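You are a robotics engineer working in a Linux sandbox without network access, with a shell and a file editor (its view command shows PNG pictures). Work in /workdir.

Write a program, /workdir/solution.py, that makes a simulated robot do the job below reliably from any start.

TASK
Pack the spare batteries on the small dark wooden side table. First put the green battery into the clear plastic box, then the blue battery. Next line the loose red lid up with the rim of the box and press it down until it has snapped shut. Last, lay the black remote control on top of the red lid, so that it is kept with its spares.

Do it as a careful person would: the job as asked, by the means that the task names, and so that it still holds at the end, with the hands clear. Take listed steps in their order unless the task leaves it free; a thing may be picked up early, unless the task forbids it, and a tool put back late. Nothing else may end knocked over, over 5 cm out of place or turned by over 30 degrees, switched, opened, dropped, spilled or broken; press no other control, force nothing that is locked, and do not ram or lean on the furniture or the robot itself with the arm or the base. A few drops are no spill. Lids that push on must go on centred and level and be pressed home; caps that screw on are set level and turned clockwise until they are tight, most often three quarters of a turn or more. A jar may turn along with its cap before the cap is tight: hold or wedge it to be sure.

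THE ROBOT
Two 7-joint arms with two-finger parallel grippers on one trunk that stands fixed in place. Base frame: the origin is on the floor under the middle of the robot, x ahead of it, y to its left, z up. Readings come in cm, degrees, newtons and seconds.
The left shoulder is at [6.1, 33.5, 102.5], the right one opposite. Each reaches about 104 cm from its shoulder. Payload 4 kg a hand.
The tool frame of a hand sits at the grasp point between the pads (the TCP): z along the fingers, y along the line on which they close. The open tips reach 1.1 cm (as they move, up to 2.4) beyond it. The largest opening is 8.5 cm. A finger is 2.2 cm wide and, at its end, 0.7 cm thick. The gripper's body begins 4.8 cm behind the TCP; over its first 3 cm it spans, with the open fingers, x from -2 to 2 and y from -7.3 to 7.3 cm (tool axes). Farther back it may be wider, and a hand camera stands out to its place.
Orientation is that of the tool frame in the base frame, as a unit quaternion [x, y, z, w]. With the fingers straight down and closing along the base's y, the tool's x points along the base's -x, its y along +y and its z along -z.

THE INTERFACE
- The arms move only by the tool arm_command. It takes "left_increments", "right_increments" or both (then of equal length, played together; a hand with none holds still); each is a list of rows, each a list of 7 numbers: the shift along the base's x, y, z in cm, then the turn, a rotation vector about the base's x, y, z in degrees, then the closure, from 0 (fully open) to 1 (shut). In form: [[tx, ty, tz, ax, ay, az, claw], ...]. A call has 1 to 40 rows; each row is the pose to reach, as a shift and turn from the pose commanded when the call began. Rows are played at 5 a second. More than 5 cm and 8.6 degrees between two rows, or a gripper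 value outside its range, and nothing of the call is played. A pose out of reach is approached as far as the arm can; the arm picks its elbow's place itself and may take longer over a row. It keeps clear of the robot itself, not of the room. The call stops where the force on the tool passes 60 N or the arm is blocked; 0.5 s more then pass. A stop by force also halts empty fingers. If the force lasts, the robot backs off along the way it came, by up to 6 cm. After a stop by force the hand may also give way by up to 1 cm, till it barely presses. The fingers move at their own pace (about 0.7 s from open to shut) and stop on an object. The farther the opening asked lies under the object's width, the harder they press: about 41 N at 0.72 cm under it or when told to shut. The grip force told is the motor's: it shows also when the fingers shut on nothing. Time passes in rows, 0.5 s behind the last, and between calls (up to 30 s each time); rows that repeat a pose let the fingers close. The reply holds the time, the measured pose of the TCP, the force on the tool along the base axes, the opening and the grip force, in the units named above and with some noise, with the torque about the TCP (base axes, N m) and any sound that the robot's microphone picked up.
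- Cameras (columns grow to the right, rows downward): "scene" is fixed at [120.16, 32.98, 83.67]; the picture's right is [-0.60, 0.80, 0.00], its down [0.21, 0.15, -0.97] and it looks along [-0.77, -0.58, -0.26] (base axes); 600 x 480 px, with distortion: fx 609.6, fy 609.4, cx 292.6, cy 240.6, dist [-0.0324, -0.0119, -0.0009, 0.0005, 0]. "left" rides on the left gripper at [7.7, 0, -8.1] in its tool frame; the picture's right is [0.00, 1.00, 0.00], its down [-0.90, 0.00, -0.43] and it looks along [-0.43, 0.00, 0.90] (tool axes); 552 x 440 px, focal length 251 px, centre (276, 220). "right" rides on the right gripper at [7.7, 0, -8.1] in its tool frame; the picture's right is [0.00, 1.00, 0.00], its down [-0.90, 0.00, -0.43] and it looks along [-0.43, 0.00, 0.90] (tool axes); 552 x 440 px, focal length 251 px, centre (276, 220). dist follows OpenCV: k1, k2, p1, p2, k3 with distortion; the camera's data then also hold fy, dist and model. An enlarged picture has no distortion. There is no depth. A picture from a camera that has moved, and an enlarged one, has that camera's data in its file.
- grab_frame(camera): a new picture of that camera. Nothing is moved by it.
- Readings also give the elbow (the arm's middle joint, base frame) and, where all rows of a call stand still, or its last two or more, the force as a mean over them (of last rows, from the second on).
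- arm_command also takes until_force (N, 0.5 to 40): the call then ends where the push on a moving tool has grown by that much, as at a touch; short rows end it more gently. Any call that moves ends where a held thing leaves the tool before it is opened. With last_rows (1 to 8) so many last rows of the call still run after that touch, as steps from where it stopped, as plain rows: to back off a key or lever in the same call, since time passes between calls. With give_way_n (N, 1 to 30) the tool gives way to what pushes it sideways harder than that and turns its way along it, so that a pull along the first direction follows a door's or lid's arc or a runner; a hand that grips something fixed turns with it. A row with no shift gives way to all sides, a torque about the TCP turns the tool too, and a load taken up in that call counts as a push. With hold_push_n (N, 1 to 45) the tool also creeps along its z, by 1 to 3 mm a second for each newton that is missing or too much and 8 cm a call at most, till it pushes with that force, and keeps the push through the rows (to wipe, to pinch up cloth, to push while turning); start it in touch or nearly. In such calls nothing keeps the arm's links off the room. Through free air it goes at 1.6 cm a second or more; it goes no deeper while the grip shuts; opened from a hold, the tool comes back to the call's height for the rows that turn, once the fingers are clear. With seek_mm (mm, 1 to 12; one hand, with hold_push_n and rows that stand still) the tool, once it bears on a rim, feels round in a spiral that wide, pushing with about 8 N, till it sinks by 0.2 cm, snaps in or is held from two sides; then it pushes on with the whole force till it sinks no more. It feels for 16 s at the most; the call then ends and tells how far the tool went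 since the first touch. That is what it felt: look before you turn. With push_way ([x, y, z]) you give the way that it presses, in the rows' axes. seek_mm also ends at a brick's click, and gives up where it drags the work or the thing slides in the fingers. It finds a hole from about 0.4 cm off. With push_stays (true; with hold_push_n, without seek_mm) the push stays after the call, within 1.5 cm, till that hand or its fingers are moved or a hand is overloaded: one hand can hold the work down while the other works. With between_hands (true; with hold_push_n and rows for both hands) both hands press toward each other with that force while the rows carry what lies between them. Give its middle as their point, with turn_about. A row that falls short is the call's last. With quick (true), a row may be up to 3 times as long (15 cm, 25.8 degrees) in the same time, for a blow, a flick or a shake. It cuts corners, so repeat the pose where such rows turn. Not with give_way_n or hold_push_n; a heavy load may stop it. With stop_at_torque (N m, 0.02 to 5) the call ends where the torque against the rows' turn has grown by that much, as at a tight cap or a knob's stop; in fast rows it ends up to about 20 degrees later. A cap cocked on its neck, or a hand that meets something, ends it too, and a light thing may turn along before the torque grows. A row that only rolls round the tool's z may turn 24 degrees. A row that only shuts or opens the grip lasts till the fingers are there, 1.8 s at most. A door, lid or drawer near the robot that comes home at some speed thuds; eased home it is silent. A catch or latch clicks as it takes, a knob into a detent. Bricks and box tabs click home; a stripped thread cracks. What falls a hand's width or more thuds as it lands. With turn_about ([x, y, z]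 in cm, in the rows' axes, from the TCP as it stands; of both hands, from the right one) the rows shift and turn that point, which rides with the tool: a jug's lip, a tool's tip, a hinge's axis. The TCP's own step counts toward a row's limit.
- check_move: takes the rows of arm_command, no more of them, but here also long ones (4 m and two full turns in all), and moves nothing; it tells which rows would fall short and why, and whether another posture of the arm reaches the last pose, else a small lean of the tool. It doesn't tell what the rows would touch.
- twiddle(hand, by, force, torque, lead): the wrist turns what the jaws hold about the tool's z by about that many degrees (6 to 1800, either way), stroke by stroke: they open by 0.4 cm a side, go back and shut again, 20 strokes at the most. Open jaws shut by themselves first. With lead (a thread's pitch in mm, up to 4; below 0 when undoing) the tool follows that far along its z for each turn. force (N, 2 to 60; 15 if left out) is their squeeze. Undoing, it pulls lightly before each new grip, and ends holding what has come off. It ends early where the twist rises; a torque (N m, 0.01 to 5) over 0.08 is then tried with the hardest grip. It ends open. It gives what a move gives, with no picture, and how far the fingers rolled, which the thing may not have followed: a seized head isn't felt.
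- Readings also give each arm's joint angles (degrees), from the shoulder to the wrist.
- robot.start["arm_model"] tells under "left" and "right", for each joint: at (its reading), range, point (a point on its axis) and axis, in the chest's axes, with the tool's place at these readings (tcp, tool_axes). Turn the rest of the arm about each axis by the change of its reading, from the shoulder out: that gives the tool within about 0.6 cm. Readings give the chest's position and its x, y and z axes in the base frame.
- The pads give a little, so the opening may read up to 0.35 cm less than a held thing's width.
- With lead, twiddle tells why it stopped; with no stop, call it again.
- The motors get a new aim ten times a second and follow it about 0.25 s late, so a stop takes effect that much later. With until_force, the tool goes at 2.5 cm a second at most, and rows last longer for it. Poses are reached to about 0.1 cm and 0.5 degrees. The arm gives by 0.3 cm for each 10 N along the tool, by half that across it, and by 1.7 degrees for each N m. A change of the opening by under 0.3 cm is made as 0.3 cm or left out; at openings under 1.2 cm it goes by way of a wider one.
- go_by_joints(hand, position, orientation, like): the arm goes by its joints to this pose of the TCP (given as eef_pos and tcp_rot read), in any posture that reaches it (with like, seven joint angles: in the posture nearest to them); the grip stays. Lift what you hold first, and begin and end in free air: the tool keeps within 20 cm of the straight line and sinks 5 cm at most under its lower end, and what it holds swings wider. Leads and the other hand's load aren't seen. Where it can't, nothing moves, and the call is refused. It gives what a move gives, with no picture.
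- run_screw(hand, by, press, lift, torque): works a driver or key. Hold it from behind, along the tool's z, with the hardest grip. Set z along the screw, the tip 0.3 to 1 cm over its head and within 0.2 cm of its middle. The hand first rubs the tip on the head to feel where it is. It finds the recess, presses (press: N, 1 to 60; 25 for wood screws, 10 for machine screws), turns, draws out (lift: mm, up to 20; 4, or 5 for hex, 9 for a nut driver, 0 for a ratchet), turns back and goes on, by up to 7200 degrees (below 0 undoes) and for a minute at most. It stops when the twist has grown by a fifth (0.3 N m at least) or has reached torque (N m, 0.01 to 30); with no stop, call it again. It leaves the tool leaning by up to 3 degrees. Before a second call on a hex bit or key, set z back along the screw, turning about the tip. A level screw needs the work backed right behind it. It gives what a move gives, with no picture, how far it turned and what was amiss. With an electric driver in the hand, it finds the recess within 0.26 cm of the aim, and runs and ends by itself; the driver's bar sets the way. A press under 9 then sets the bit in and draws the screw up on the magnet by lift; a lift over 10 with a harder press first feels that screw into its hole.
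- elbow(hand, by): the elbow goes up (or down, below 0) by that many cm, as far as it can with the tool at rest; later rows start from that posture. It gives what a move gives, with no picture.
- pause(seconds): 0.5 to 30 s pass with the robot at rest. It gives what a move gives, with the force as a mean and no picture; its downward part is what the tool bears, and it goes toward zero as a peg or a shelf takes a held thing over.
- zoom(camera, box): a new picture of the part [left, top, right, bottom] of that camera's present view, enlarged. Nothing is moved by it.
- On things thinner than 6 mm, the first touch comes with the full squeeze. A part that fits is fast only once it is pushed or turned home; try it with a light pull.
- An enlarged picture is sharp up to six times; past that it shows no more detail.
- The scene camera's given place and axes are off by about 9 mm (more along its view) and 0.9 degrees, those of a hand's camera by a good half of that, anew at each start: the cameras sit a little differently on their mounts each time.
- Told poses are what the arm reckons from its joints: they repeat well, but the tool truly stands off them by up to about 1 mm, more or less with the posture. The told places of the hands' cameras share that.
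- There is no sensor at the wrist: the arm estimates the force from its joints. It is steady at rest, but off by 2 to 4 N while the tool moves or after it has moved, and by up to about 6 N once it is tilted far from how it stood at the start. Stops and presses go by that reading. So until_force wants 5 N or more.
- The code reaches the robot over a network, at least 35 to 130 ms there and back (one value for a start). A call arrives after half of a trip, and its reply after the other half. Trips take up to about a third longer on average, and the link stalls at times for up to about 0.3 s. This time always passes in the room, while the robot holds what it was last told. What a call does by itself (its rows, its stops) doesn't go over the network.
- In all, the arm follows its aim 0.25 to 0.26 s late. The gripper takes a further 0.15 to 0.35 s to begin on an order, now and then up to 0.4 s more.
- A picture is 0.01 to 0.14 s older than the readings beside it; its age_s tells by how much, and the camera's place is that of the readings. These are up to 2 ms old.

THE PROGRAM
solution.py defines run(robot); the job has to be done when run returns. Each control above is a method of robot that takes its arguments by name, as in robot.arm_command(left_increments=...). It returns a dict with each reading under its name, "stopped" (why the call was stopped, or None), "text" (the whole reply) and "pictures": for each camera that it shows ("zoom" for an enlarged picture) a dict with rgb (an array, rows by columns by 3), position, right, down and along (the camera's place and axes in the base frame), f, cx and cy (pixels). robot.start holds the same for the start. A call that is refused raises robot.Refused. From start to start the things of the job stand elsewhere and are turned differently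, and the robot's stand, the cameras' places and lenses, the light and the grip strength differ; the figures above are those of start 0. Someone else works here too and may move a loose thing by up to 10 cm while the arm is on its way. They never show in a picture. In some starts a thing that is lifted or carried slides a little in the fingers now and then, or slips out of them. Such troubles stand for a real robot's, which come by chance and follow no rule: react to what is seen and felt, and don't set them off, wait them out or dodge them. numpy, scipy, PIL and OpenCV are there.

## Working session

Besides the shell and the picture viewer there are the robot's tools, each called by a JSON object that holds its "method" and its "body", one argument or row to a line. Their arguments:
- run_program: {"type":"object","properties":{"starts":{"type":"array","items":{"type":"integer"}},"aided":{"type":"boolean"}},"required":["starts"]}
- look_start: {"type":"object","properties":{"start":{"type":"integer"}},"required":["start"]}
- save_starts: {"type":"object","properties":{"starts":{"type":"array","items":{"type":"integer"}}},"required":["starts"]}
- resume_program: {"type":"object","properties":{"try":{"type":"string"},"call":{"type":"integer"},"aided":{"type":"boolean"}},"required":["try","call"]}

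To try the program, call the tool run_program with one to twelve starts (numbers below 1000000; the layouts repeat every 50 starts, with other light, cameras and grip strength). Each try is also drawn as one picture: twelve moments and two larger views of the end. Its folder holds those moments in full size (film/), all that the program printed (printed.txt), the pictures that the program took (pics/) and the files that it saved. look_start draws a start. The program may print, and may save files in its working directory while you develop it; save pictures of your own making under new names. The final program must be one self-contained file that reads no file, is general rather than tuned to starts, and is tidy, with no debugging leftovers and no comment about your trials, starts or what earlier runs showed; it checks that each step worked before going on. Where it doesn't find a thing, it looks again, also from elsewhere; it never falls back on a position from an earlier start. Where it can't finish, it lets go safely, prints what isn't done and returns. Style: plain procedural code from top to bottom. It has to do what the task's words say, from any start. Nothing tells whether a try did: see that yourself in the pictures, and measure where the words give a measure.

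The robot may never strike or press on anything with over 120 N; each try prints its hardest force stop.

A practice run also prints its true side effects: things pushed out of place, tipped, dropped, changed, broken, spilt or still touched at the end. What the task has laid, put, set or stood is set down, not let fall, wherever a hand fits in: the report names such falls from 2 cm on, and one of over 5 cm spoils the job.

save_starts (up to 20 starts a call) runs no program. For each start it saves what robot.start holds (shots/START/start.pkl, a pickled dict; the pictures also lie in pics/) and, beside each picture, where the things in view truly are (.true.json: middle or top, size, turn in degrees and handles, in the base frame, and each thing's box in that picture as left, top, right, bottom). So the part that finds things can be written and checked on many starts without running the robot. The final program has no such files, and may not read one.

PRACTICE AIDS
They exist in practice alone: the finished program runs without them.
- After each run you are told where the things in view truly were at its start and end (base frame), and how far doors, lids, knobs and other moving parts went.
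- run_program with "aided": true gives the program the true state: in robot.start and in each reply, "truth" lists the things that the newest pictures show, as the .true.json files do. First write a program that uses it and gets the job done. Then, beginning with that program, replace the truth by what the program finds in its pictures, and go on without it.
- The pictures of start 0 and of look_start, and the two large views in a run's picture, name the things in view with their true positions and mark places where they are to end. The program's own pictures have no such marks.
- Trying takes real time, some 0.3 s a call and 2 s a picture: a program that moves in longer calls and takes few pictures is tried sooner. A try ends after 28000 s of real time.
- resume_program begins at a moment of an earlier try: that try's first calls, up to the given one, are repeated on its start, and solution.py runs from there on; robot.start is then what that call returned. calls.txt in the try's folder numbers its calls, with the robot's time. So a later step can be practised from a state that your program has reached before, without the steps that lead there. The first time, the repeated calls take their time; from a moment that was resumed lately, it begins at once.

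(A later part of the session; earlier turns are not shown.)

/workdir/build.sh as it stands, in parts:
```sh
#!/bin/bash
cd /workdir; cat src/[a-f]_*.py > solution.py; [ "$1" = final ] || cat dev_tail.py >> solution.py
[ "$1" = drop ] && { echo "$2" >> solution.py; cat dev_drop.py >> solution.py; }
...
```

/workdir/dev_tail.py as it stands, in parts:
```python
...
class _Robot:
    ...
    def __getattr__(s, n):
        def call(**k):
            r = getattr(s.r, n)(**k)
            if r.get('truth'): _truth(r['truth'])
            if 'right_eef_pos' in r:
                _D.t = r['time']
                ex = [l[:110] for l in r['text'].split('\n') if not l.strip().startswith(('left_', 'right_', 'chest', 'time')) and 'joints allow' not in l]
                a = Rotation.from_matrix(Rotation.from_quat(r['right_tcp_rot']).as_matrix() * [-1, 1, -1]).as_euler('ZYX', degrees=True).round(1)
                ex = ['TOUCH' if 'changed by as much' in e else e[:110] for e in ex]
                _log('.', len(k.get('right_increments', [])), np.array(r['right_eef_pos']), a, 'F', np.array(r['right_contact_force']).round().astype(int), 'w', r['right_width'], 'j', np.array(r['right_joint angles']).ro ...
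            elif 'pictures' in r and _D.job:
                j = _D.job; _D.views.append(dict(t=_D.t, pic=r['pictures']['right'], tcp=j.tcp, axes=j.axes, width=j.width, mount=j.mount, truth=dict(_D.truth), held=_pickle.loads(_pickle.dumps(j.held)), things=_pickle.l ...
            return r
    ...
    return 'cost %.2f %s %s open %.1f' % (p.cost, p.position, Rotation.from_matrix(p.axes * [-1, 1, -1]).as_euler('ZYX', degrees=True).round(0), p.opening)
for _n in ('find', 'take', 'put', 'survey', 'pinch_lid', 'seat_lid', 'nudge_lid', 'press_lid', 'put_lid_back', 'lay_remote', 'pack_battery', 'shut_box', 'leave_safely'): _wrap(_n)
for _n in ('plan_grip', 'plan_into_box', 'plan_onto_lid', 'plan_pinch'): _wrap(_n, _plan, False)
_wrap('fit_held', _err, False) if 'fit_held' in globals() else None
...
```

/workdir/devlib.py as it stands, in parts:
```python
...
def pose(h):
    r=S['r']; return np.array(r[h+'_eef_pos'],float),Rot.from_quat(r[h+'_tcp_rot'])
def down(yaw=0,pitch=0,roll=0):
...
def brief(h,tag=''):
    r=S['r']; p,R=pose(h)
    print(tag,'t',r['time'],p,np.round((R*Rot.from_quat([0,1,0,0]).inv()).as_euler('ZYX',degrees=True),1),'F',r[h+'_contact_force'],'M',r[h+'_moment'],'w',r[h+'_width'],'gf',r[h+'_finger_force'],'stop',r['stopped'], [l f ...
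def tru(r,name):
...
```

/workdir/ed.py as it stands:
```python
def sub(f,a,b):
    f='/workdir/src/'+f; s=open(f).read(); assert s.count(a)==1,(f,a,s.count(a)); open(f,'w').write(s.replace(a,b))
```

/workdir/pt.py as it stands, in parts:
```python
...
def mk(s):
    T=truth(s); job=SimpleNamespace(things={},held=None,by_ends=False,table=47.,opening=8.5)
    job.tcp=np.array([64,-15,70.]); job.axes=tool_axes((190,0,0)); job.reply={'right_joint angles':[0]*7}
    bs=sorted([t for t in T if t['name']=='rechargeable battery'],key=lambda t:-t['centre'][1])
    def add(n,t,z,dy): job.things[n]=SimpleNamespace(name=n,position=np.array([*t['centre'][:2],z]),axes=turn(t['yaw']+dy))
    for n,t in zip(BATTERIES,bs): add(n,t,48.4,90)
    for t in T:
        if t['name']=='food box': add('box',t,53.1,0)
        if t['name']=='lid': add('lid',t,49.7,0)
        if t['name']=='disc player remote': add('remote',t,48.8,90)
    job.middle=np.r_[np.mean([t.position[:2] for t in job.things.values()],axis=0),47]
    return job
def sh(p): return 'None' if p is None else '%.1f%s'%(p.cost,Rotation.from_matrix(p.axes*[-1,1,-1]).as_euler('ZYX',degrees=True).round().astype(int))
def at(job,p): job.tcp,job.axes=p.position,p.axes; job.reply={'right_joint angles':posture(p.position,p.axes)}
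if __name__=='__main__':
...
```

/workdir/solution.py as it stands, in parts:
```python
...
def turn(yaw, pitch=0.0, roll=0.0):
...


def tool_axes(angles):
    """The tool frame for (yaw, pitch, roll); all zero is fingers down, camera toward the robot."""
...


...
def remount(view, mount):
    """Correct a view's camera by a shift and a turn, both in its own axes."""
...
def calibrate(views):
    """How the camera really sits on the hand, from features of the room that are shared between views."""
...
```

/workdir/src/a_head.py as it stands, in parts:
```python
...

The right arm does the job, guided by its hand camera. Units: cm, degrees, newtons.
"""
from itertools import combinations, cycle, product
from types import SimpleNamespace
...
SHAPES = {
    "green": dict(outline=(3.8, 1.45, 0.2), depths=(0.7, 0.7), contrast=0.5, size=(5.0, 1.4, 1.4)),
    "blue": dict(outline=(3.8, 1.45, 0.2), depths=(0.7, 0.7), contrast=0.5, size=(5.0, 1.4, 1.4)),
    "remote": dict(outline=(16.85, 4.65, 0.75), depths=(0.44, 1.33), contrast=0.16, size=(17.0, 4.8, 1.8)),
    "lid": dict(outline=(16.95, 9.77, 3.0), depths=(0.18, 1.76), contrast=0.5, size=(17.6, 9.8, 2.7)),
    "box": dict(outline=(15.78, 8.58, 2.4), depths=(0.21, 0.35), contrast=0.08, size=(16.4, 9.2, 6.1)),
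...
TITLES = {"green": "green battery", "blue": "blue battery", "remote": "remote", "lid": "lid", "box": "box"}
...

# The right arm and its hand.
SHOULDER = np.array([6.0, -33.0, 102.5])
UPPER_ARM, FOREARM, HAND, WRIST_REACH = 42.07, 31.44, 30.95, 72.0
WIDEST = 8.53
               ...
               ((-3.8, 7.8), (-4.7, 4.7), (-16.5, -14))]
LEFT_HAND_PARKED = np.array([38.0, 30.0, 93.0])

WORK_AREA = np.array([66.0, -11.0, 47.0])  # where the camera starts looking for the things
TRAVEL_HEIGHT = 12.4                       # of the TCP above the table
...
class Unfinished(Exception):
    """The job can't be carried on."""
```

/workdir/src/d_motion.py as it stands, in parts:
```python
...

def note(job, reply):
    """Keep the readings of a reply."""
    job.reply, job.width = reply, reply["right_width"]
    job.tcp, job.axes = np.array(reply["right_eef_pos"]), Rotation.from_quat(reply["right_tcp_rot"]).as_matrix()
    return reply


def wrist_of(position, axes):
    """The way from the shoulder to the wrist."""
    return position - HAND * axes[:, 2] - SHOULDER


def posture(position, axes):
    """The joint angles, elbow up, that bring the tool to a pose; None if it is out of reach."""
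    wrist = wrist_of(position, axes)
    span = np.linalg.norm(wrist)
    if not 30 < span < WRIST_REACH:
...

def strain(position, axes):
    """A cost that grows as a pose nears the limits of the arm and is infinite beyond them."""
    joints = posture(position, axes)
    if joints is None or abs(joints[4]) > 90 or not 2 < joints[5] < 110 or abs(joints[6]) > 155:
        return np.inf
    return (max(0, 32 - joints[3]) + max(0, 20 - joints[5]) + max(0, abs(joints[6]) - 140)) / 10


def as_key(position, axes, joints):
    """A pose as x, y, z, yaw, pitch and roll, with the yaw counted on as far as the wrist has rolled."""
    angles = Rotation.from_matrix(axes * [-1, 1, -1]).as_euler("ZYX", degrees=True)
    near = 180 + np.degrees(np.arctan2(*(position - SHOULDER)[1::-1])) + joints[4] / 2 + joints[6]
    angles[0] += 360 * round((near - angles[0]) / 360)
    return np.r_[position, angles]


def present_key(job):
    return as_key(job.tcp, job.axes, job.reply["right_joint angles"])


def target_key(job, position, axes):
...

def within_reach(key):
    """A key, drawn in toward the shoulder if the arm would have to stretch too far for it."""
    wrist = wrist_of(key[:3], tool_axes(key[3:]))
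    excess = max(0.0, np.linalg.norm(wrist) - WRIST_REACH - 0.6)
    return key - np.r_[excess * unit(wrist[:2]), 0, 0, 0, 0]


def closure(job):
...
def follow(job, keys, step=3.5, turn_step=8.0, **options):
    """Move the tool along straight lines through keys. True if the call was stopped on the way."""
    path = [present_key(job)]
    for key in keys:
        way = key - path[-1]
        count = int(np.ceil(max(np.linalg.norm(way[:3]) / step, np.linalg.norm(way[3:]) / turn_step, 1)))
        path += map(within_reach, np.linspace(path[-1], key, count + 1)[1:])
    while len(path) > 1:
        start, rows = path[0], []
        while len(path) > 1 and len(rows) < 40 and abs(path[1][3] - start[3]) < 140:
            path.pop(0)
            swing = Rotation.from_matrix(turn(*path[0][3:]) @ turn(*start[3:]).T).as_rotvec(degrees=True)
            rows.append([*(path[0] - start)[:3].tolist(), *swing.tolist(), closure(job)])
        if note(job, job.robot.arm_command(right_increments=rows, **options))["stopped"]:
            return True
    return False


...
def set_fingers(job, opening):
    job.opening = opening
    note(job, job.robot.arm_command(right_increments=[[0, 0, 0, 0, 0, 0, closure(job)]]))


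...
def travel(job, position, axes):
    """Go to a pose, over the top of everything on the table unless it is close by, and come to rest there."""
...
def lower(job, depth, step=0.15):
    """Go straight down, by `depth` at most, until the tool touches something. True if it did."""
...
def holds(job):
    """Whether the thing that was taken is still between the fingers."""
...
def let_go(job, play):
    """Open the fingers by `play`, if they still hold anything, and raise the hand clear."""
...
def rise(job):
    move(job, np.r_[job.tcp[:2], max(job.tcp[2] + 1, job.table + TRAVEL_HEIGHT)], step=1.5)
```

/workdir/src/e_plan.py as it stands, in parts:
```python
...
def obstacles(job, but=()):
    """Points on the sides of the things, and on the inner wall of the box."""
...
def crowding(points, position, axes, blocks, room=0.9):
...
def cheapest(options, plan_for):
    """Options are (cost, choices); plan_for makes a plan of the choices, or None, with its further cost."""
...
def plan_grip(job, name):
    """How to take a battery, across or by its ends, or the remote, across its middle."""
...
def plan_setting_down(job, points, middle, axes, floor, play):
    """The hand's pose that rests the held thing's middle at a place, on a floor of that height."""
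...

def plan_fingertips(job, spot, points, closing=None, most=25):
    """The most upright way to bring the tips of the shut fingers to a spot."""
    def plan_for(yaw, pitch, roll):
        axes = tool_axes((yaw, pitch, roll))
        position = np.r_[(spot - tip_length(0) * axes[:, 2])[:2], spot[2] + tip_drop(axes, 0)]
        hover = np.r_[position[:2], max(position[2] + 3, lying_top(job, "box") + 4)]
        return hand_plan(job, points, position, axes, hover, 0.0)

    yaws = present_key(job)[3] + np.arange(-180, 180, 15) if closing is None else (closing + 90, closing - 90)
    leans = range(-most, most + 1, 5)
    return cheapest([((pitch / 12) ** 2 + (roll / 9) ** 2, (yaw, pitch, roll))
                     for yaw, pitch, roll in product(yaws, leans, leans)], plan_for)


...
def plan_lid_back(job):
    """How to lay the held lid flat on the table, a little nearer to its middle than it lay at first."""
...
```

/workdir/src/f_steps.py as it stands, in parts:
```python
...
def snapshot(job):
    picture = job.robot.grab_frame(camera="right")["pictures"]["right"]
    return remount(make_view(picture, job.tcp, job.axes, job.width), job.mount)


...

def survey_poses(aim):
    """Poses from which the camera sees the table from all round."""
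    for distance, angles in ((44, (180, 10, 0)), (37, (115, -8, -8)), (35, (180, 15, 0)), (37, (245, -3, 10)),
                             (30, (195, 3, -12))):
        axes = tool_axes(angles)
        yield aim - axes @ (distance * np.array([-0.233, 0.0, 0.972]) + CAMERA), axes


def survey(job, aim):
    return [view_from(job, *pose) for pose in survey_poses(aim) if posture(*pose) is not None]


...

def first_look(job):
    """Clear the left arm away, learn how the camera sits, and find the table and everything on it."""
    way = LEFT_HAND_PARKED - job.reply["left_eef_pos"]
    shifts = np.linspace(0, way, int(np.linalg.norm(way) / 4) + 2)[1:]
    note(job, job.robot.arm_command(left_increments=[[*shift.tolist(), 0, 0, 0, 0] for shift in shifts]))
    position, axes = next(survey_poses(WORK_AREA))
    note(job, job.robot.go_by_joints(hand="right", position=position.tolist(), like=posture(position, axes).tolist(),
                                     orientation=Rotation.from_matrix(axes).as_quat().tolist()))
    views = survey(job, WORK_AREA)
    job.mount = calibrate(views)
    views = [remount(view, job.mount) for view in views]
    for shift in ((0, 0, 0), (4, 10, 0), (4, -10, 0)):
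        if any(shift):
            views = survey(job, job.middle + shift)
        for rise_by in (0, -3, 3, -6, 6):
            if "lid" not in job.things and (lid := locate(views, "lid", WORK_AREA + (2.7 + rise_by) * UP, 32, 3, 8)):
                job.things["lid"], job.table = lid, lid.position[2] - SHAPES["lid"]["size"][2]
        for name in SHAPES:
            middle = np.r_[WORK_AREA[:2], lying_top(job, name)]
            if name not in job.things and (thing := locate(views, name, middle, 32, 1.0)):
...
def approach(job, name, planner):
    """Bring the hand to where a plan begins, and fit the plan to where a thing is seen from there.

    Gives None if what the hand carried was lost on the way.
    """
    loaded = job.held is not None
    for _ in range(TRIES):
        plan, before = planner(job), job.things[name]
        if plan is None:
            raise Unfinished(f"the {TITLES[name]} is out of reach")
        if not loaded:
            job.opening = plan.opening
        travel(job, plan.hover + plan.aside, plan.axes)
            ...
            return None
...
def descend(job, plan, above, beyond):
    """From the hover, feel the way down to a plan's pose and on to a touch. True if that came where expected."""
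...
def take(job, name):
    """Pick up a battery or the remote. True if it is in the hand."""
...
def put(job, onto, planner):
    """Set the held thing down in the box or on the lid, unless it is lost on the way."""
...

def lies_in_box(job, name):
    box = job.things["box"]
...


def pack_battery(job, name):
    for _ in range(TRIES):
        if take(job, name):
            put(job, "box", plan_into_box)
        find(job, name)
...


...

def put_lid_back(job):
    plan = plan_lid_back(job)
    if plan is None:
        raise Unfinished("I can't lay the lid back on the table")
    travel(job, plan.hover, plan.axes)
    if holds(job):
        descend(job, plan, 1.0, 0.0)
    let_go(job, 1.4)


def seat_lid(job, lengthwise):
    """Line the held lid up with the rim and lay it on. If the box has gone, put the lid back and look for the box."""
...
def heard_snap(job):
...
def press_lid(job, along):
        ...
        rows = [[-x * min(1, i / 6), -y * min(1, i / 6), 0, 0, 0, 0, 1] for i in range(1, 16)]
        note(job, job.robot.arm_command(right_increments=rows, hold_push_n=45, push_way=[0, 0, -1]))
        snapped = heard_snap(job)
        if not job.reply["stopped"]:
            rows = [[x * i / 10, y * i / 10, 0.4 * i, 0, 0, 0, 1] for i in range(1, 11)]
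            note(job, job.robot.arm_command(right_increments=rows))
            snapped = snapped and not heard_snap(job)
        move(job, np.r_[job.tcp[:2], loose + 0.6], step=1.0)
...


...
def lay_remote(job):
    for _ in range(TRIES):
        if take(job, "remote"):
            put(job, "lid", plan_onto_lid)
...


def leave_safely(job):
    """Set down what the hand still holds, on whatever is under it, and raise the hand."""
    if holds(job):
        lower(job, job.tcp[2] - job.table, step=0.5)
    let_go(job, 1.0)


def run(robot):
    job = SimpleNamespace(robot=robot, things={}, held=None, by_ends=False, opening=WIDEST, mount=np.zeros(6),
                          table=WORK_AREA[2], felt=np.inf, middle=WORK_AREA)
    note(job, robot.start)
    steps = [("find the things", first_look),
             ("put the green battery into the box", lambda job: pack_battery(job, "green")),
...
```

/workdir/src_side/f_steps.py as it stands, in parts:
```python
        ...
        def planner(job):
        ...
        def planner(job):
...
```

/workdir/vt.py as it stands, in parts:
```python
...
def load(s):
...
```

View /workdir/pics/b.png

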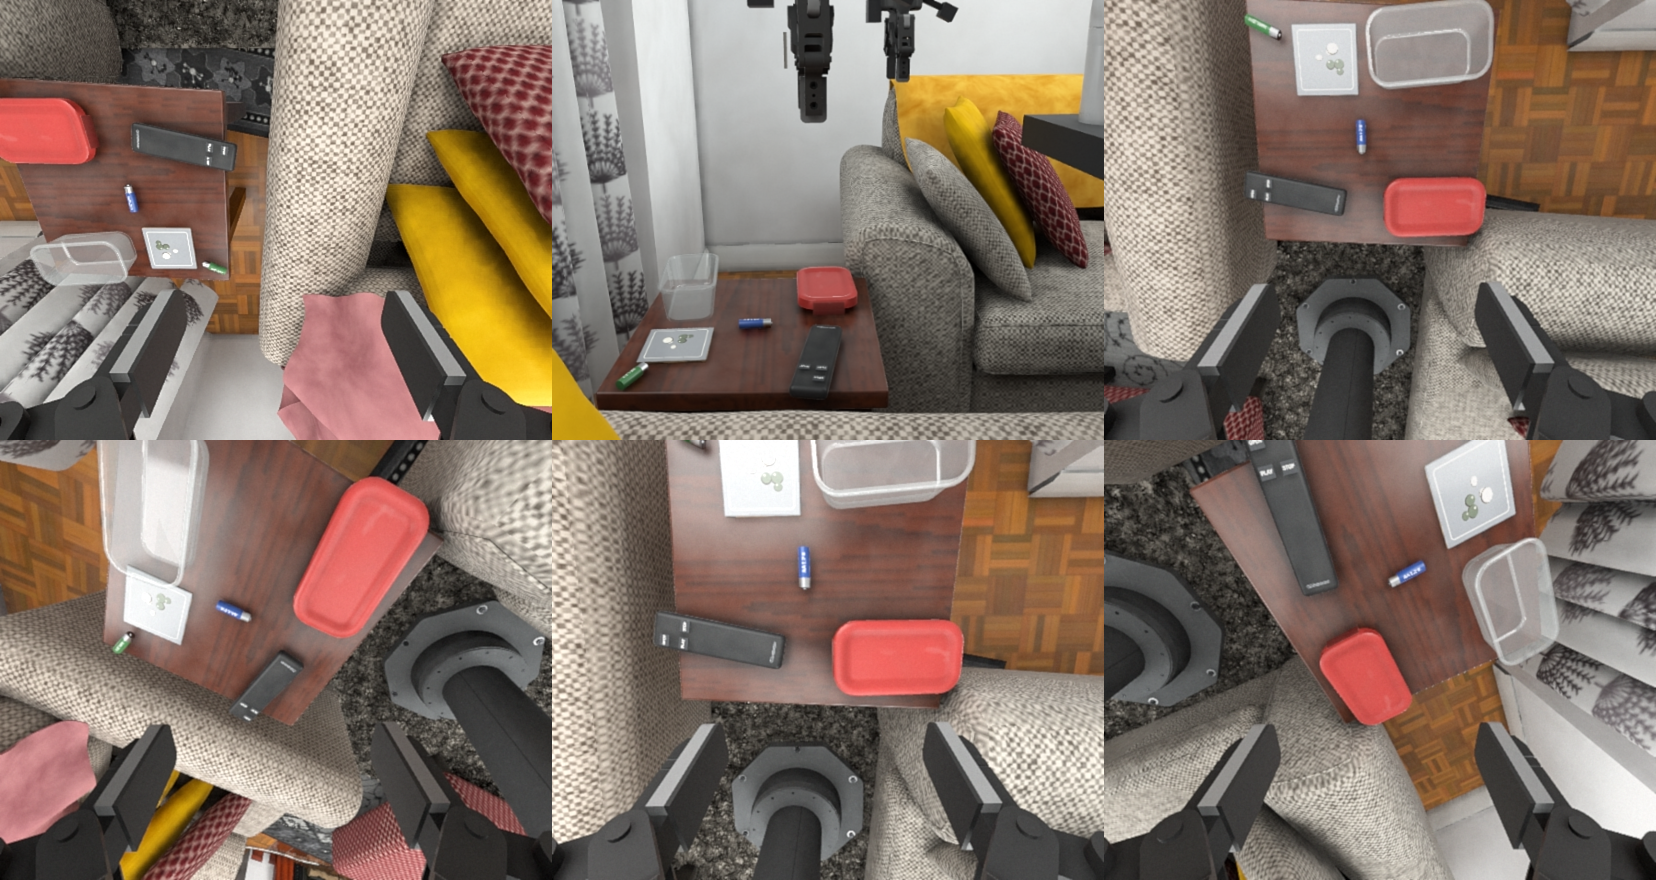

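```bash
cd /workdir && cat runs/033_start38/pics/000_left.json; echo; cat runs/033_start38/pics/005_right.json; echo; cat > q.py <<'E'
import cv2,numpy as np,json,itertools
import matplotlib; matplotlib.use('Agg'); import matplotlib.pyplot as plt
E
python q.py; sed -n 140,260p src/c_vision.py
```

```text
{"position": [55.36, 18.75, 91.53], "right": [-0.0015, 1.0, -0.0011], "down": [0.9027, 0.0017, 0.4302], "along": [0.4302, -0.0004, -0.9027], "f": 251.1, "cx": 276.0, "cy": 220.0, "age_s": 0.032}
{"position": [68.68, -10.88, 91.11], "right": [0.0015, -1.0, 0.0006], "down": [-0.9638, -0.0013, 0.267], "along": [-0.267, -0.0009, -0.9638], "f": 251.1, "cx": 276.0, "cy": 220.0, "age_s": 0.034}
    profile = np.mean([sample(view, view.channel[name], lines + d * along[:, None]) for d in (-0.1, 0, 0.1)], axis=0)
    x = np.linspace(-0.6, 0.6, 31)
    if name == "box":
        kernel = (1 - (x / 0.22) ** 2) * np.exp(-0.5 * (x / 0.22) ** 2)
        kernel -= kernel.mean()
    else:
        kernel = -x * np.exp(-0.5 * (x / 0.09) ** 2)
    kernel /= kernel[kernel > 0].sum() * shape["contrast"]
    response = cv2.filter2D(profile, -1, kernel[None].astype(np.float32))[:, 15:-15]
    steps, rows = steps[15:-15], np.arange(len(points))
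    peak = (response * (1 - 0.4 * (steps / reach) ** 2))[:, 1:-1].argmax(axis=1) + 1
    before, clarity, after = (response[rows, peak + d] for d in (-1, 0, 1))
    offset = steps[peak] + 0.02 * np.clip((after - before) / np.maximum(2 * clarity - before - after, 1e-6), -1, 1)
    planes = unit(np.cross(spots + offset[:, None] * outward - view.origin, along))
    seen = sample(view, view.seen, lines[:, 8:-8]).min(axis=1) > 0.99
    return points[seen], planes[seen], np.clip(clarity[seen], 0, 1)


def fit(views, name, position, axes, height_play, tilt_play, pivot=(0, 0, 0)):
    """Move a thing's outline onto its edges in the views. `match` is the share of the outline that agrees."""
    def moved(c):
        turned = Rotation.from_rotvec(c[3:], degrees=True).as_matrix() @ axes
        return position + c[:3] + (axes - turned) @ pivot, turned

    change = np.zeros(6)
    stiffness = 0.1 / np.array([5, 5, height_play, tilt_play, tilt_play, 30])
    for reach in (2.0, 1.4, 1.0, 0.6, 0.3, 0.3)[0 if tilt_play > 5 else 2:]:
        found = [edges(view, name, *moved(change), reach) for view in views]
        points, planes, weights = (np.concatenate(part) for part in zip(*found))
        origins = np.concatenate([np.tile(view.origin, (len(f[0]), 1)) for view, f in zip(views, found)])

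        def misses(c):
            at, turned = moved(c)
            return ((at + points @ turned.T - origins) * planes).sum(axis=1)

        for _ in range(4):
            trust = weights / np.sqrt(1 + (misses(change) / (reach / 3)) ** 2)
            change = least_squares(lambda c: np.r_[misses(c) * trust, c * stiffness], change).x
    agree = (abs(misses(change)) < 0.15) & (weights > 0.4)
    whole = len(views) * len(outline(*SHAPES[name]["outline"], 0.3)[0])
    thing = SimpleNamespace(name=name, match=agree.sum() / max(len(agree), 0.35 * whole))
    thing.position, thing.axes = moved(change)
    return thing


def stands_out(views, remote):
    """From 0.5 to 1: how well the remote differs from what lies on both its sides, unlike a strip beside the table."""
    lines = remote.position + np.array([[(x, y, -1) for x in range(-7, 8)] for y in (0, -3.2, 3.2)]) @ remote.axes.T
    seen = np.hstack([sample(view, view.seen, lines) for view in views]).min(axis=0) > 0.99
    values = np.hstack([sample(view, view.channel["remote"], lines) for view in views])[:, seen]
    contrast = np.median(values[0] - values[1:], axis=1).min() if values.size else 0.0
    return np.clip(0.5 + contrast / 0.6, 0.5, 1)


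def locate(views, name, middle, span, height_play=0.05, tilt_play=0.05, expected=None):
    """A thing within `span` of `middle` and at about that height, or None. Its `expected` axes are tried, too."""
    def best_fit(guesses, *others):
        fits = [fit(views, name, *guess, height_play, tilt_play) for guess in guesses]
        for one in fits:
            one.match *= stands_out(views, one) if name == "remote" else 1
        return max([*others, *fits], key=lambda one: one.match, default=None)

    guesses = [(position, turn(yaw)) for position, yaw in search(views, name, middle, span)]
    thing = best_fit(guesses + ([] if expected is None else [(middle, expected)]))
    if name == "remote" and thing and thing.match < 0.9:
        # So long an outline also fits fairly well when it has slid along itself.
        shifts = (-4.5, -3.0, -1.5, 1.5, 3.0, 4.5)
        thing = best_fit([(thing.position + shift * thing.axes[:, 0], thing.axes) for shift in shifts], thing)
    if thing is None or thing.match < (0.42 if name in BATTERIES else 0.55):
        return None
    if name in BATTERIES:
        # The outline is that of the coloured sleeve; the bare metal end lies to the brighter side.
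        ends = np.array([[(side * x, y, -0.5) for x in (2.2, 2.5, 2.8) for y in (-0.3, 0, 0.3)] for side in (1, -1)])
        ends = thing.position + ends @ thing.axes.T
        lead = sum(np.subtract(*sample(view, view.channel["box"], ends).mean(axis=1))
                   * sample(view, view.seen, ends).min() for view in views)
        if expected is not None:
            lead += np.clip((middle - thing.position) @ thing.axes[:, 0], -0.4, 0.4)
        thing.position = thing.position + 0.62 * np.sign(lead) * thing.axes[:, 0]
    return thingTraceback (most recent call last):
  File "/workdir/q.py", line 2, in <module>
    import matplotlib; matplotlib.use('Agg'); import matplotlib.pyplot as plt
    ^^^^^^^^^^^^^^^^^
ModuleNotFoundError: No module named 'matplotlib'
```

```bash
cd /workdir && cat > q.py <<'E'
import cv2,numpy as np,json,itertools,glob,sys
np.set_printoptions(suppress=True,precision=1,linewidth=200)
def cloud(d,fs):
    V=[]
    for f in fs:
        j=json.load(open(f'{d}/{f}.json')); im=cv2.imread(f'{d}/{f}.png',0)
        k,m=cv2.SIFT_create(6000,contrastThreshold=0.015).detectAndCompute(im,None)
        R=np.array([j['right'],j['down'],j['along']]).T
        r=np.c_[(np.array([p.pt for p in k])-[j['cx'],j['cy']])/j['f'],np.ones(len(k))]@R.T
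        V.append((np.array(j['position']),r/np.linalg.norm(r,axis=1)[:,None],np.sqrt(m/m.sum(1)[:,None])))
    P=[]
    for a,b in itertools.combinations(V,2):
        u=1-a[2]@b[2].T; best=u.argmin(1); two=np.partition(u,1,axis=1); g=(u.argmin(0)[best]==np.arange(len(best)))&(two[:,0]<0.7*two[:,1])
        U,W=a[1][g],b[1][best[g]]; base=b[0]-a[0]; c=np.cross(U,W)
        s,t=((np.cross(base,w)*c).sum(1)/(c**2).sum(1) for w in (W,U))
        A,B=a[0]+s[:,None]*U,b[0]+t[:,None]*W
        ok=(np.linalg.norm(A-B,axis=1)<1.0)&(s>12)&(t>12)&(np.linalg.norm(c,axis=1)>0.12)
        P.append((A+B)[ok]/2)
    return np.vstack(P)
P=cloud('runs/033_start38/pics',['000_left','000_right','005_right','007_right','010_right','012_right','015_right'])
Q=P[(P[:,0]>45)&(P[:,0]<100)&(P[:,1]>0)&(P[:,1]<45)&(P[:,2]>30)]
for y in range(6,40,2):
    q=Q[(Q[:,1]>=y)&(Q[:,1]<y+2)]
    if len(q): print(y,len(q),np.percentile(q[:,2],[10,50,90,100]))
E
python q.py
```

```text
6 51 [49.3 49.9 50.2 51.4]
8 6 [47.4 49.2 49.8 50. ]
10 4 [47.8 54.9 68.9 72.5]
14 27 [47.9 49.6 50.7 51.5]
16 701 [46.5 48.5 50.2 52.2]
18 1014 [48.1 50.5 51.9 53.4]
20 356 [51.4 52.3 53.7 54.1]
22 89 [52.6 53.9 54.1 54.2]
24 27 [54.  54.1 54.2 55.4]
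26 1 [53.9 53.9 53.9 53.9]
```

```bash
cd /workdir && cp -r src src_v1 && cat > q.py <<'E'
from ed import sub
import re
sub('a_head.py','''The right arm does the job, guided by its hand camera. Units: cm, degrees, newtons.
"""
from itertools''','''The right arm does the job, guided by its hand camera; the left one fetches what lies too far for it.
Units: cm, degrees, newtons.
"""
from copy import deepcopy
from itertools''')
sub('a_head.py','# The right arm and its hand.','# The right arm and its hand; the left ones are their mirror image.')
sub('a_head.py','LEFT_HAND_PARKED = np.array([38.0, 30.0, 93.0])','PARKED = np.array([38.0, -30.0, 93.0])')
sub('a_head.py','''    """The job can't be carried on."""
''','''    """The job can't be carried on."""


class OutOfReach(Unfinished):
    """The arm has no pose for what it should do next."""
''')
sub('d_motion.py','''def note(job, reply):
    """Keep the readings of a reply."""
    job.reply, job.width = reply, reply["right_width"]
    job.tcp, job.axes = np.array(reply["right_eef_pos"]), Rotation.from_quat(reply["right_tcp_rot"]).as_matrix()
    return reply


def wrist_of(position, axes):
    """The way from the shoulder to the wrist."""
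    return position - HAND * axes[:, 2] - SHOULDER


def posture(position, axes):
    """The joint angles, elbow up, that bring the tool to a pose; None if it is out of reach."""
    wrist = wrist_of(position, axes)
''','''def begin(robot, hand, reply):
    """The state of the job for one hand: its readings, what it holds and what it knows of the things."""
    job = SimpleNamespace(robot=robot, hand=hand, mirror=np.array([1, 1 if hand == "right" else -1, 1]),
                          held=None, by_ends=False, opening=WIDEST, mount=np.zeros(6),
                          things={}, table=WORK_AREA[2], felt=np.inf, middle=WORK_AREA)
    note(job, reply)
    return job


def note(job, reply):
    """Keep the readings of a reply."""
    job.reply, job.width, job.joints = reply, reply[f"{job.hand}_width"], reply[f"{job.hand}_joint angles"]
    job.tcp = np.array(reply[f"{job.hand}_eef_pos"])
    job.axes = Rotation.from_quat(reply[f"{job.hand}_tcp_rot"]).as_matrix()


def play_rows(job, rows, **options):
    """Give the hand rows to follow. True if the call was stopped on the way."""
    note(job, job.robot.arm_command(**{f"{job.hand}_increments": rows}, **options))
    return bool(job.reply["stopped"])


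def wrist_of(job, position, axes):
    """The way from the shoulder to the wrist."""
    return position - HAND * axes[:, 2] - SHOULDER * job.mirror


def posture(job, position, axes):
    """The joint angles, elbow up, that bring the tool to a pose; None if it is out of reach."""
    wrist, axes = wrist_of(job, position, axes) * job.mirror, axes * np.outer(job.mirror, job.mirror)
''')
sub('d_motion.py','''def strain(position, axes):''','''def strain(job, position, axes):''')
sub('d_motion.py','''    joints = posture(position, axes)
    if joints is None or abs''','''    joints = posture(job, position, axes)
    if joints is None or abs''')
sub('d_motion.py','def as_key(position, axes, joints):','def as_key(job, position, axes, joints):')
sub('d_motion.py','''    near = 180 + np.degrees(np.arctan2(*(position - SHOULDER)[1::-1])) + joints[4] / 2 + joints[6]
''','''    heading = np.degrees(np.arctan2(*(position * job.mirror - SHOULDER)[1::-1]))
    near = (180 + heading + joints[4] / 2 + joints[6]) * job.mirror[1]
''')
sub('d_motion.py','as_key(job.tcp, job.axes, job.reply["right_joint angles"])','as_key(job, job.tcp, job.axes, job.joints)')
sub('d_motion.py','''    joints = posture(position, axes)
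    return as_key(position, axes, job.reply["right_joint angles"] if joints is None else joints)''','''    joints = posture(job, position, axes)
    return as_key(job, position, axes, job.joints if joints is None else joints)''')
sub('d_motion.py','def within_reach(key):','def within_reach(job, key):')
sub('d_motion.py','wrist = wrist_of(key[:3]','wrist = wrist_of(job, key[:3]')
sub('d_motion.py','path += map(within_reach, np.linspace(path[-1], key, count + 1)[1:])','path += [within_reach(job, between) for between in np.linspace(path[-1], key, count + 1)[1:]]')
sub('d_motion.py','''if note(job, job.robot.arm_command(right_increments=rows, **options))["stopped"]:''','if play_rows(job, rows, **options):')
sub('d_motion.py','note(job, job.robot.arm_command(right_increments=[[0, 0, 0, 0, 0, 0, closure(job)]]))','play_rows(job, [[0, 0, 0, 0, 0, 0, closure(job)]])')
sub('d_motion.py','''job.table + TRAVEL_HEIGHT)], step=1.5)
''','''job.table + TRAVEL_HEIGHT)], step=1.5)


def leave_safely(job):
    """Set down what the hand still holds, on whatever is under it, and raise the hand."""
    if holds(job):
        lower(job, job.tcp[2] - job.table, step=0.5)
    let_go(job, 1.0)


def park(job):
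    """Take the hand up and back, out of the other one's way."""
    follow(job, [np.r_[PARKED * job.mirror, present_key(job)[3], 0, 0]], step=4.0)
''')
s=open('src/e_plan.py').read()
s=re.sub(r'strain\((?!job)', 'strain(job, ', s); open('src/e_plan.py','w').write(s)
sub('e_plan.py','''def plan_fingertips(''','''def plan_nearer(job):
    """Where to lay the held thing on the table: near its middle, with room for the other hand all round."""
    points = obstacles(job, but=[job.held.name])
    size = np.array(SHAPES[job.held.name]["size"])

    def plan_for(x, y, swing):
        spot, axes = job.middle + [x, y, 0], turn(swing) @ job.axes
        plan = plan_setting_down(job, points, spot, axes, job.table, 1.4)
        if plan:
            plan.cost += crowding(points, spot, axes @ job.held.axes, [np.c_[-size, size] / 2], room=4.0) / 20
        return plan

    choices = product(range(-8, 5, 2), range(-8, 11, 2), range(-45, 46, 15))
    return cheapest([(np.hypot(*choice[:2]) / 5 + abs(choice[2]) / 60, choice) for choice in choices], plan_for)


def plan_fingertips(''')
sub('f_steps.py','job.robot.grab_frame(camera="right")["pictures"]["right"]','job.robot.grab_frame(camera=job.hand)["pictures"][job.hand]')
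sub('f_steps.py','''def survey_poses(aim):''','''def survey_poses(job, aim):''')
sub('f_steps.py','''        axes = tool_axes(angles)
        yield''','''        axes = tool_axes(angles) * np.outer(job.mirror, job.mirror)
        yield''')
sub('f_steps.py','for pose in survey_poses(aim) if posture(*pose) is not None]','for pose in survey_poses(job, aim) if posture(job, *pose) is not None]')
sub('f_steps.py','''def first_look(job):
    """Clear the left arm away, learn how the camera sits, and find the table and everything on it."""
    way = LEFT_HAND_PARKED - job.reply["left_eef_pos"]
    shifts = np.linspace(0, way, int(np.linalg.norm(way) / 4) + 2)[1:]
    note(job, job.robot.arm_command(left_increments=[[*shift.tolist(), 0, 0, 0, 0] for shift in shifts]))
    position, axes = next(survey_poses(WORK_AREA))
    note(job, job.robot.go_by_joints(hand="right", position=position.tolist(), like=posture(position, axes).tolist(),
                                     orientation=Rotation.from_matrix(axes).as_quat().tolist()))
    views = survey(job, WORK_AREA)
    job.mount = calibrate(views)
    views = [remount(view, job.mount) for view in views]
''','''def bring_in(job):
    """Bring the hand in, elbow up, and learn from a survey how its camera sits. Gives the views."""
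    position, axes = next(survey_poses(job, WORK_AREA * job.mirror))
    note(job, job.robot.go_by_joints(hand=job.hand, position=position.tolist(),
                                     orientation=Rotation.from_matrix(axes).as_quat().tolist(),
                                     like=posture(job, position, axes).tolist()))
    views = survey(job, WORK_AREA * job.mirror)
    job.mount = calibrate(views)
    return [remount(view, job.mount) for view in views]


def first_look(job):
    """Clear the left arm away, and find the table and everything on it."""
    park(begin(job.robot, "left", job.reply))
    views = bring_in(job)
''')
sub('f_steps.py','raise Unfinished(f"the {TITLES[name]} is out of reach")','raise OutOfReach(f"the {TITLES[name]} is out of reach")')
sub('f_steps.py','''def lies_in_box(job, name):''','''def put_on_table(job, planner):
    plan = planner(job)
    if plan is None:
        raise Unfinished(f"I can't lay the {TITLES[job.held.name]} down on the table")
    travel(job, plan.hover, plan.axes)
    if holds(job):
        descend(job, plan, 1.0, 0.0)
    let_go(job, 1.4)


def fetch_nearer(job, name):
    """Have the left hand move a thing to the middle of the table."""
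    rise(job)
    park(job)
    helper = begin(job.robot, "left", job.reply)
    helper.things, helper.table, helper.middle = deepcopy(job.things), job.table, job.middle
    try:
        bring_in(helper)
        if take(helper, name):
            put_on_table(helper, plan_nearer)
    finally:
        leave_safely(helper)
        park(helper)
    job.things[name].position[:2] = helper.things[name].position[:2]


def take_or_fetch(job, name):
    """Pick a thing up, or have it brought nearer if it lies too far. True if it is in the hand."""
    try:
        return take(job, name)
    except OutOfReach:
        fetch_nearer(job, name)
        return False


def lies_in_box(job, name):''')
sub('f_steps.py','''        if take(job, name):
            put(job, "box"''','''        if take_or_fetch(job, name):
            put(job, "box"''')
sub('f_steps.py','if take(job, "remote"):','if take_or_fetch(job, "remote"):')
sub('f_steps.py','''def put_lid_back(job):
    plan = plan_lid_back(job)
    if plan is None:
        raise Unfinished("I can't lay the lid back on the table")
    travel(job, plan.hover, plan.axes)
    if holds(job):
        descend(job, plan, 1.0, 0.0)
    let_go(job, 1.4)


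''','')
s=open('src/f_steps.py').read().replace('put_lid_back(job)','put_on_table(job, plan_lid_back)'); open('src/f_steps.py','w').write(s)
sub('f_steps.py','''        note(job, job.robot.arm_command(right_increments=rows, hold_push_n=45, push_way=[0, 0, -1]))
        snapped = heard_snap(job)
        if not job.reply["stopped"]:
            rows = [[x * i / 10, y * i / 10, 0.4 * i, 0, 0, 0, 1] for i in range(1, 11)]
            note(job, job.robot.arm_command(right_increments=rows))
''','''        blocked = play_rows(job, rows, hold_push_n=45, push_way=[0, 0, -1])
        snapped = heard_snap(job)
        if not blocked:
            play_rows(job, [[x * i / 10, y * i / 10, 0.4 * i, 0, 0, 0, 1] for i in range(1, 11)])
''')
sub('f_steps.py','''def leave_safely(job):
    """Set down what the hand still holds, on whatever is under it, and raise the hand."""
    if holds(job):
        lower(job, job.tcp[2] - job.table, step=0.5)
    let_go(job, 1.0)


''','')
sub('f_steps.py','''    job = SimpleNamespace(robot=robot, things={}, held=None, by_ends=False, opening=WIDEST, mount=np.zeros(6),
                          table=WORK_AREA[2], felt=np.inf, middle=WORK_AREA)
    note(job, robot.start)
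''','''    job = begin(robot, "right", robot.start)
''')
# dev tail
s=open('dev_tail.py').read()
s=s.replace("""            if 'right_eef_pos' in r:
""","""            h = 'left' if 'left_increments' in k or k.get('hand') == 'left' or k.get('camera') == 'left' else 'right'
            if 'right_eef_pos' in r:
""")
s=s.replace("r['right_tcp_rot']","r[h+'_tcp_rot']").replace("k.get('right_increments', [])), np.array(r['right_eef_pos'])","k.get(h+'_increments', [])), h[0], np.array(r[h+'_eef_pos'])").replace("r['right_contact_force']","r[h+'_contact_force']").replace("r['right_width']","r[h+'_width']").replace("r['right_joint angles']","r[h+'_joint angles']").replace("r['pictures']['right']","r['pictures'][h]")
s=s.replace("'put_lid_back'","'put_on_table', 'fetch_nearer'").replace("'plan_pinch'):","'plan_pinch', 'plan_nearer'):")
open('dev_tail.py','w').write(s)
s=open('pt.py').read()
s=s.replace("job=SimpleNamespace(things={},held=None,by_ends=False,table=47.,opening=8.5)","job=SimpleNamespace(things={},held=None,by_ends=False,table=47.,opening=8.5,hand='right',mirror=np.ones(3))").replace("job.reply={'right_joint angles':[0]*7}","job.joints=[0]*7").replace("job.reply={'right_joint angles':posture(p.position,p.axes)}","job.joints=posture(job,p.position,p.axes)")
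open('pt.py','w').write(s)
E
python q.py && ./build.sh && grep -n '"right\|"left\|right_\|left_' solution.py | head -20; awk 'length>120' src/*.py; cat sm2.sh; cat > q.py <<'E'
from pt import *
job=mk(38); print(sh(plan_grip(job,'green')))
job.mirror=np.array([1,-1,1]); job.hand='left'; job.tcp=np.array([64,15,70.]); job.axes=tool_axes((170,0,0))
p=plan_grip(job,'green'); print(sh(p),p.position,p.held.width,posture(job,p.position,p.axes)); at(job,p); job.held=p.held
t=time.time(); q=plan_nearer(job); print(sh(q),q.position,time.time()-t,job.middle)
print([strain(job,*x) for x in survey_poses(job,WORK_AREA*job.mirror)],[target_key(job,*x) for x in survey_poses(job,WORK_AREA*job.mirror)])
E
python q.py
```

```text
1280 solution.py
139:    camera = Rotation.from_matrix(np.array([picture["right"], picture["down"], picture["along"]]).T)
340:    job = SimpleNamespace(robot=robot, hand=hand, mirror=np.array([1, 1 if hand == "right" else -1, 1]),
886:    park(begin(job.robot, "left", job.reply))
1005:    helper = begin(job.robot, "left", job.reply)
1201:    job = begin(robot, "right", robot.start)
1243:            h = 'left' if 'left_increments' in k or k.get('hand') == 'left' or k.get('camera') == 'left' else 'right'
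1244:            if 'right_eef_pos' in r:
1246:                ex = [l[:110] for l in r['text'].split('\n') if not l.strip().startswith(('left_', 'right_', 'chest', 'time')) and 'joints allow' not in l]
#!/bin/bash
python /workdir/sm.py $1 | sed 's/Tg Pbo fg Tbl Pbo fbl/../; s/stopped in row//g;s/(right hand): the held thing le[ft]*/lost/g;s/\[snap\] Tr Pl fr$/OK/'
None
4.7[155  35   4] [85.29  6.04 50.38] 5.0 [ 15.27 101.02   0.    25.69 -26.97  21.39  33.42]
1.9[125  35   4] [71.67 -0.53 50.52] 0.32248902320861816 [72.14 -7.54 47.  ]
[0.0, 0.0, 0.0, 0.0, 0.0] [array([  62.49,   11.  ,   81.58, -180.  ,   10.  ,    0.  ]), array([  64.49,   16.95,   74.2 , -115.  ,   -8.  ,    8.  ]), array([  59.73,   11.  ,   72.15, -180.  ,   15.  ,    0.  ]), array([  62.61,    6.82,   74.35, -245.  ,   -3.  ,  -10.  ]), array([  65.41,   15.69,   67.53, -195.  ,    3.  ,   12.  ])]
```

{"method": "run_program", "body": {
  "starts": [38,88,138],
  "aided": true
}}

```text
start 38: the program ran to its end; ended at 314 s after 181 calls; force stops 0; side effects: none; picture: runs/035_start38/film.png
truly, at the start (base frame, cm): rechargeable battery middle [86.2, 5.4, 47.7], turned -25.0 degrees; food box middle [82.0, -17.7, 50.0], turned 94.0 degrees; rechargeable battery middle [71.0, -8.2, 47.7], turned -90.0 degrees; disc player remote middle [62.0, 3.1, 47.9], turned -12.0 degrees; lid middle [59.5, -20.3, 48.3], turned -90.0 degrees; disc player remote eject button middle [62.3, 9.8, 49.0], slid to -0.0 (shut 0.0, open 0.2); disc player remote play button middle [61.8, 7.4, 49.0], slid to -0.0 (shut 0.0, open 0.2); disc player remote stop button middle [63.9, 7.0, 49.0], slid to -0.0 (shut 0.0, open 0.2); grey cushion middle [27.1, -48.0, 52.3]
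truly, at the end (base frame, cm): rechargeable battery middle [83.1, -14.4, 48.1], turned -81.0 degrees; food box middle [82.7, -17.6, 50.0], turned 94.0 degrees; rechargeable battery middle [83.7, -20.9, 48.1], turned -89.0 degrees; disc player remote middle [82.5, -17.8, 54.7], turned 7.0 degrees; lid middle [82.7, -17.6, 52.9], turned 94.0 degrees; disc player remote play button middle [80.9, -13.7, 55.8], slid to -0.0 (shut 0.0, open 0.2); disc player remote eject button middle [80.6, -11.4, 55.8], slid to -0.0 (shut 0.0, open 0.2); disc player remote stop button middle [83.1, -13.5, 55.8], slid to -0.0 (shut 0.0, open 0.2); coaster middle [82.0, -3.2, 47.2], turned -90.0 degrees
truly, parts that move: disc player remote eject button slides from 0 (shut) to 2 (open) mm: -0 at the start, -0 to -0 on the way, -0 at the end; disc player remote play button slides from 0 (shut) to 2 (open) mm: -0 at the start, -0 to -0 on the way, -0 at the end; disc player remote stop button slides from 0 (shut) to 2 (open) mm: -0 at the start, -0 to -0 on the way, -0 at the end
Done: both batteries are in the shut box and the remote lies on its lid.

start 88: the program ran to its end; ended at 315 s after 179 calls; force stops 0; side effects: none; picture: runs/035_start88/film.png
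truly, at the start (base frame, cm): rechargeable battery middle [86.2, 5.4, 47.7], turned -25.0 degrees; food box middle [82.0, -17.7, 50.0], turned 94.0 degrees; rechargeable battery middle [71.0, -8.2, 47.7], turned -90.0 degrees; disc player remote middle [62.0, 3.1, 47.9], turned -12.0 degrees; lid middle [59.5, -20.3, 48.3], turned -90.0 degrees; disc player remote eject button middle [62.3, 9.8, 49.0], slid to -0.0 (shut 0.0, open 0.2); disc player remote play button middle [61.8, 7.4, 49.0], slid to -0.0 (shut 0.0, open 0.2); disc player remote stop button middle [63.9, 7.0, 49.0], slid to -0.0 (shut 0.0, open 0.2); grey cushion middle [27.1, -48.0, 52.3]
truly, at the end (base frame, cm): rechargeable battery middle [82.9, -14.0, 48.1], turned -78.0 degrees; food box middle [82.6, -17.6, 50.0], turned 94.0 degrees; rechargeable battery middle [83.4, -20.6, 48.1], turned -84.0 degrees; disc player remote middle [82.6, -17.5, 54.7], turned 6.0 degrees; lid middle [82.6, -17.6, 52.9], turned 94.0 degrees; disc player remote play button middle [81.1, -13.4, 55.8], slid to -0.0 (shut 0.0, open 0.2); disc player remote eject button middle [80.8, -11.1, 55.8], slid to -0.0 (shut 0.0, open 0.2); disc player remote stop button middle [83.2, -13.2, 55.8], slid to -0.0 (shut 0.0, open 0.2); coaster middle [82.0, -3.2, 47.2], turned -90.0 degrees
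truly, parts that move: disc player remote eject button slides from 0 (shut) to 2 (open) mm: -0 at the start, -0 to -0 on the way, -0 at the end; disc player remote play button slides from 0 (shut) to 2 (open) mm: -0 at the start, -0 to -0 on the way, -0 at the end; disc player remote stop button slides from 0 (shut) to 2 (open) mm: -0 at the start, -0 to -0 on the way, -0 at the end
Done: both batteries are in the shut box and the remote lies on its lid.

start 138: the program ran to its end; ended at 277 s after 156 calls; force stops 0; side effects: none; picture: runs/035_start138/film.png
truly, at the start (base frame, cm): rechargeable battery middle [86.2, 5.4, 47.7], turned -25.0 degrees; food box middle [82.0, -17.7, 50.0], turned 94.0 degrees; rechargeable battery middle [71.0, -8.2, 47.7], turned -90.0 degrees; disc player remote middle [62.0, 3.1, 47.9], turned -12.0 degrees; lid middle [59.5, -20.3, 48.3], turned -90.0 degrees; disc player remote eject button middle [62.3, 9.8, 49.0], slid to -0.0 (shut 0.0, open 0.2); disc player remote play button middle [61.8, 7.4, 49.0], slid to -0.0 (shut 0.0, open 0.2); disc player remote stop button middle [63.9, 7.0, 49.0], slid to -0.0 (shut 0.0, open 0.2); grey cushion middle [27.1, -48.0, 52.3]
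truly, at the end (base frame, cm): rechargeable battery middle [83.0, -14.6, 48.1], turned -83.0 degrees; food box middle [82.6, -17.7, 50.0], turned 94.0 degrees; rechargeable battery middle [83.3, -21.1, 48.1], turned -84.0 degrees; disc player remote middle [82.3, -17.5, 54.7], turned 5.0 degrees; lid middle [82.6, -17.7, 52.9], turned 94.0 degrees; disc player remote eject button middle [80.6, -11.0, 55.8], slid to -0.0 (shut 0.0, open 0.2); disc player remote play button middle [80.9, -13.4, 55.8], slid to -0.0 (shut 0.0, open 0.2); disc player remote stop button middle [83.0, -13.2, 55.8], slid to -0.0 (shut 0.0, open 0.2); coaster middle [82.0, -3.2, 47.2], turned -90.0 degrees
truly, parts that move: disc player remote eject button slides from 0 (shut) to 2 (open) mm: -0 at the start, -0 to -0 on the way, -0 at the end; disc player remote play button slides from 0 (shut) to 2 (open) mm: -0 at the start, -0 to -0 on the way, -0 at the end; disc player remote stop button slides from 0 (shut) to 2 (open) mm: -0 at the start, -0 to -0 on the way, -0 at the end
Done: both batteries are in the shut box and the remote lies on its lid.
```

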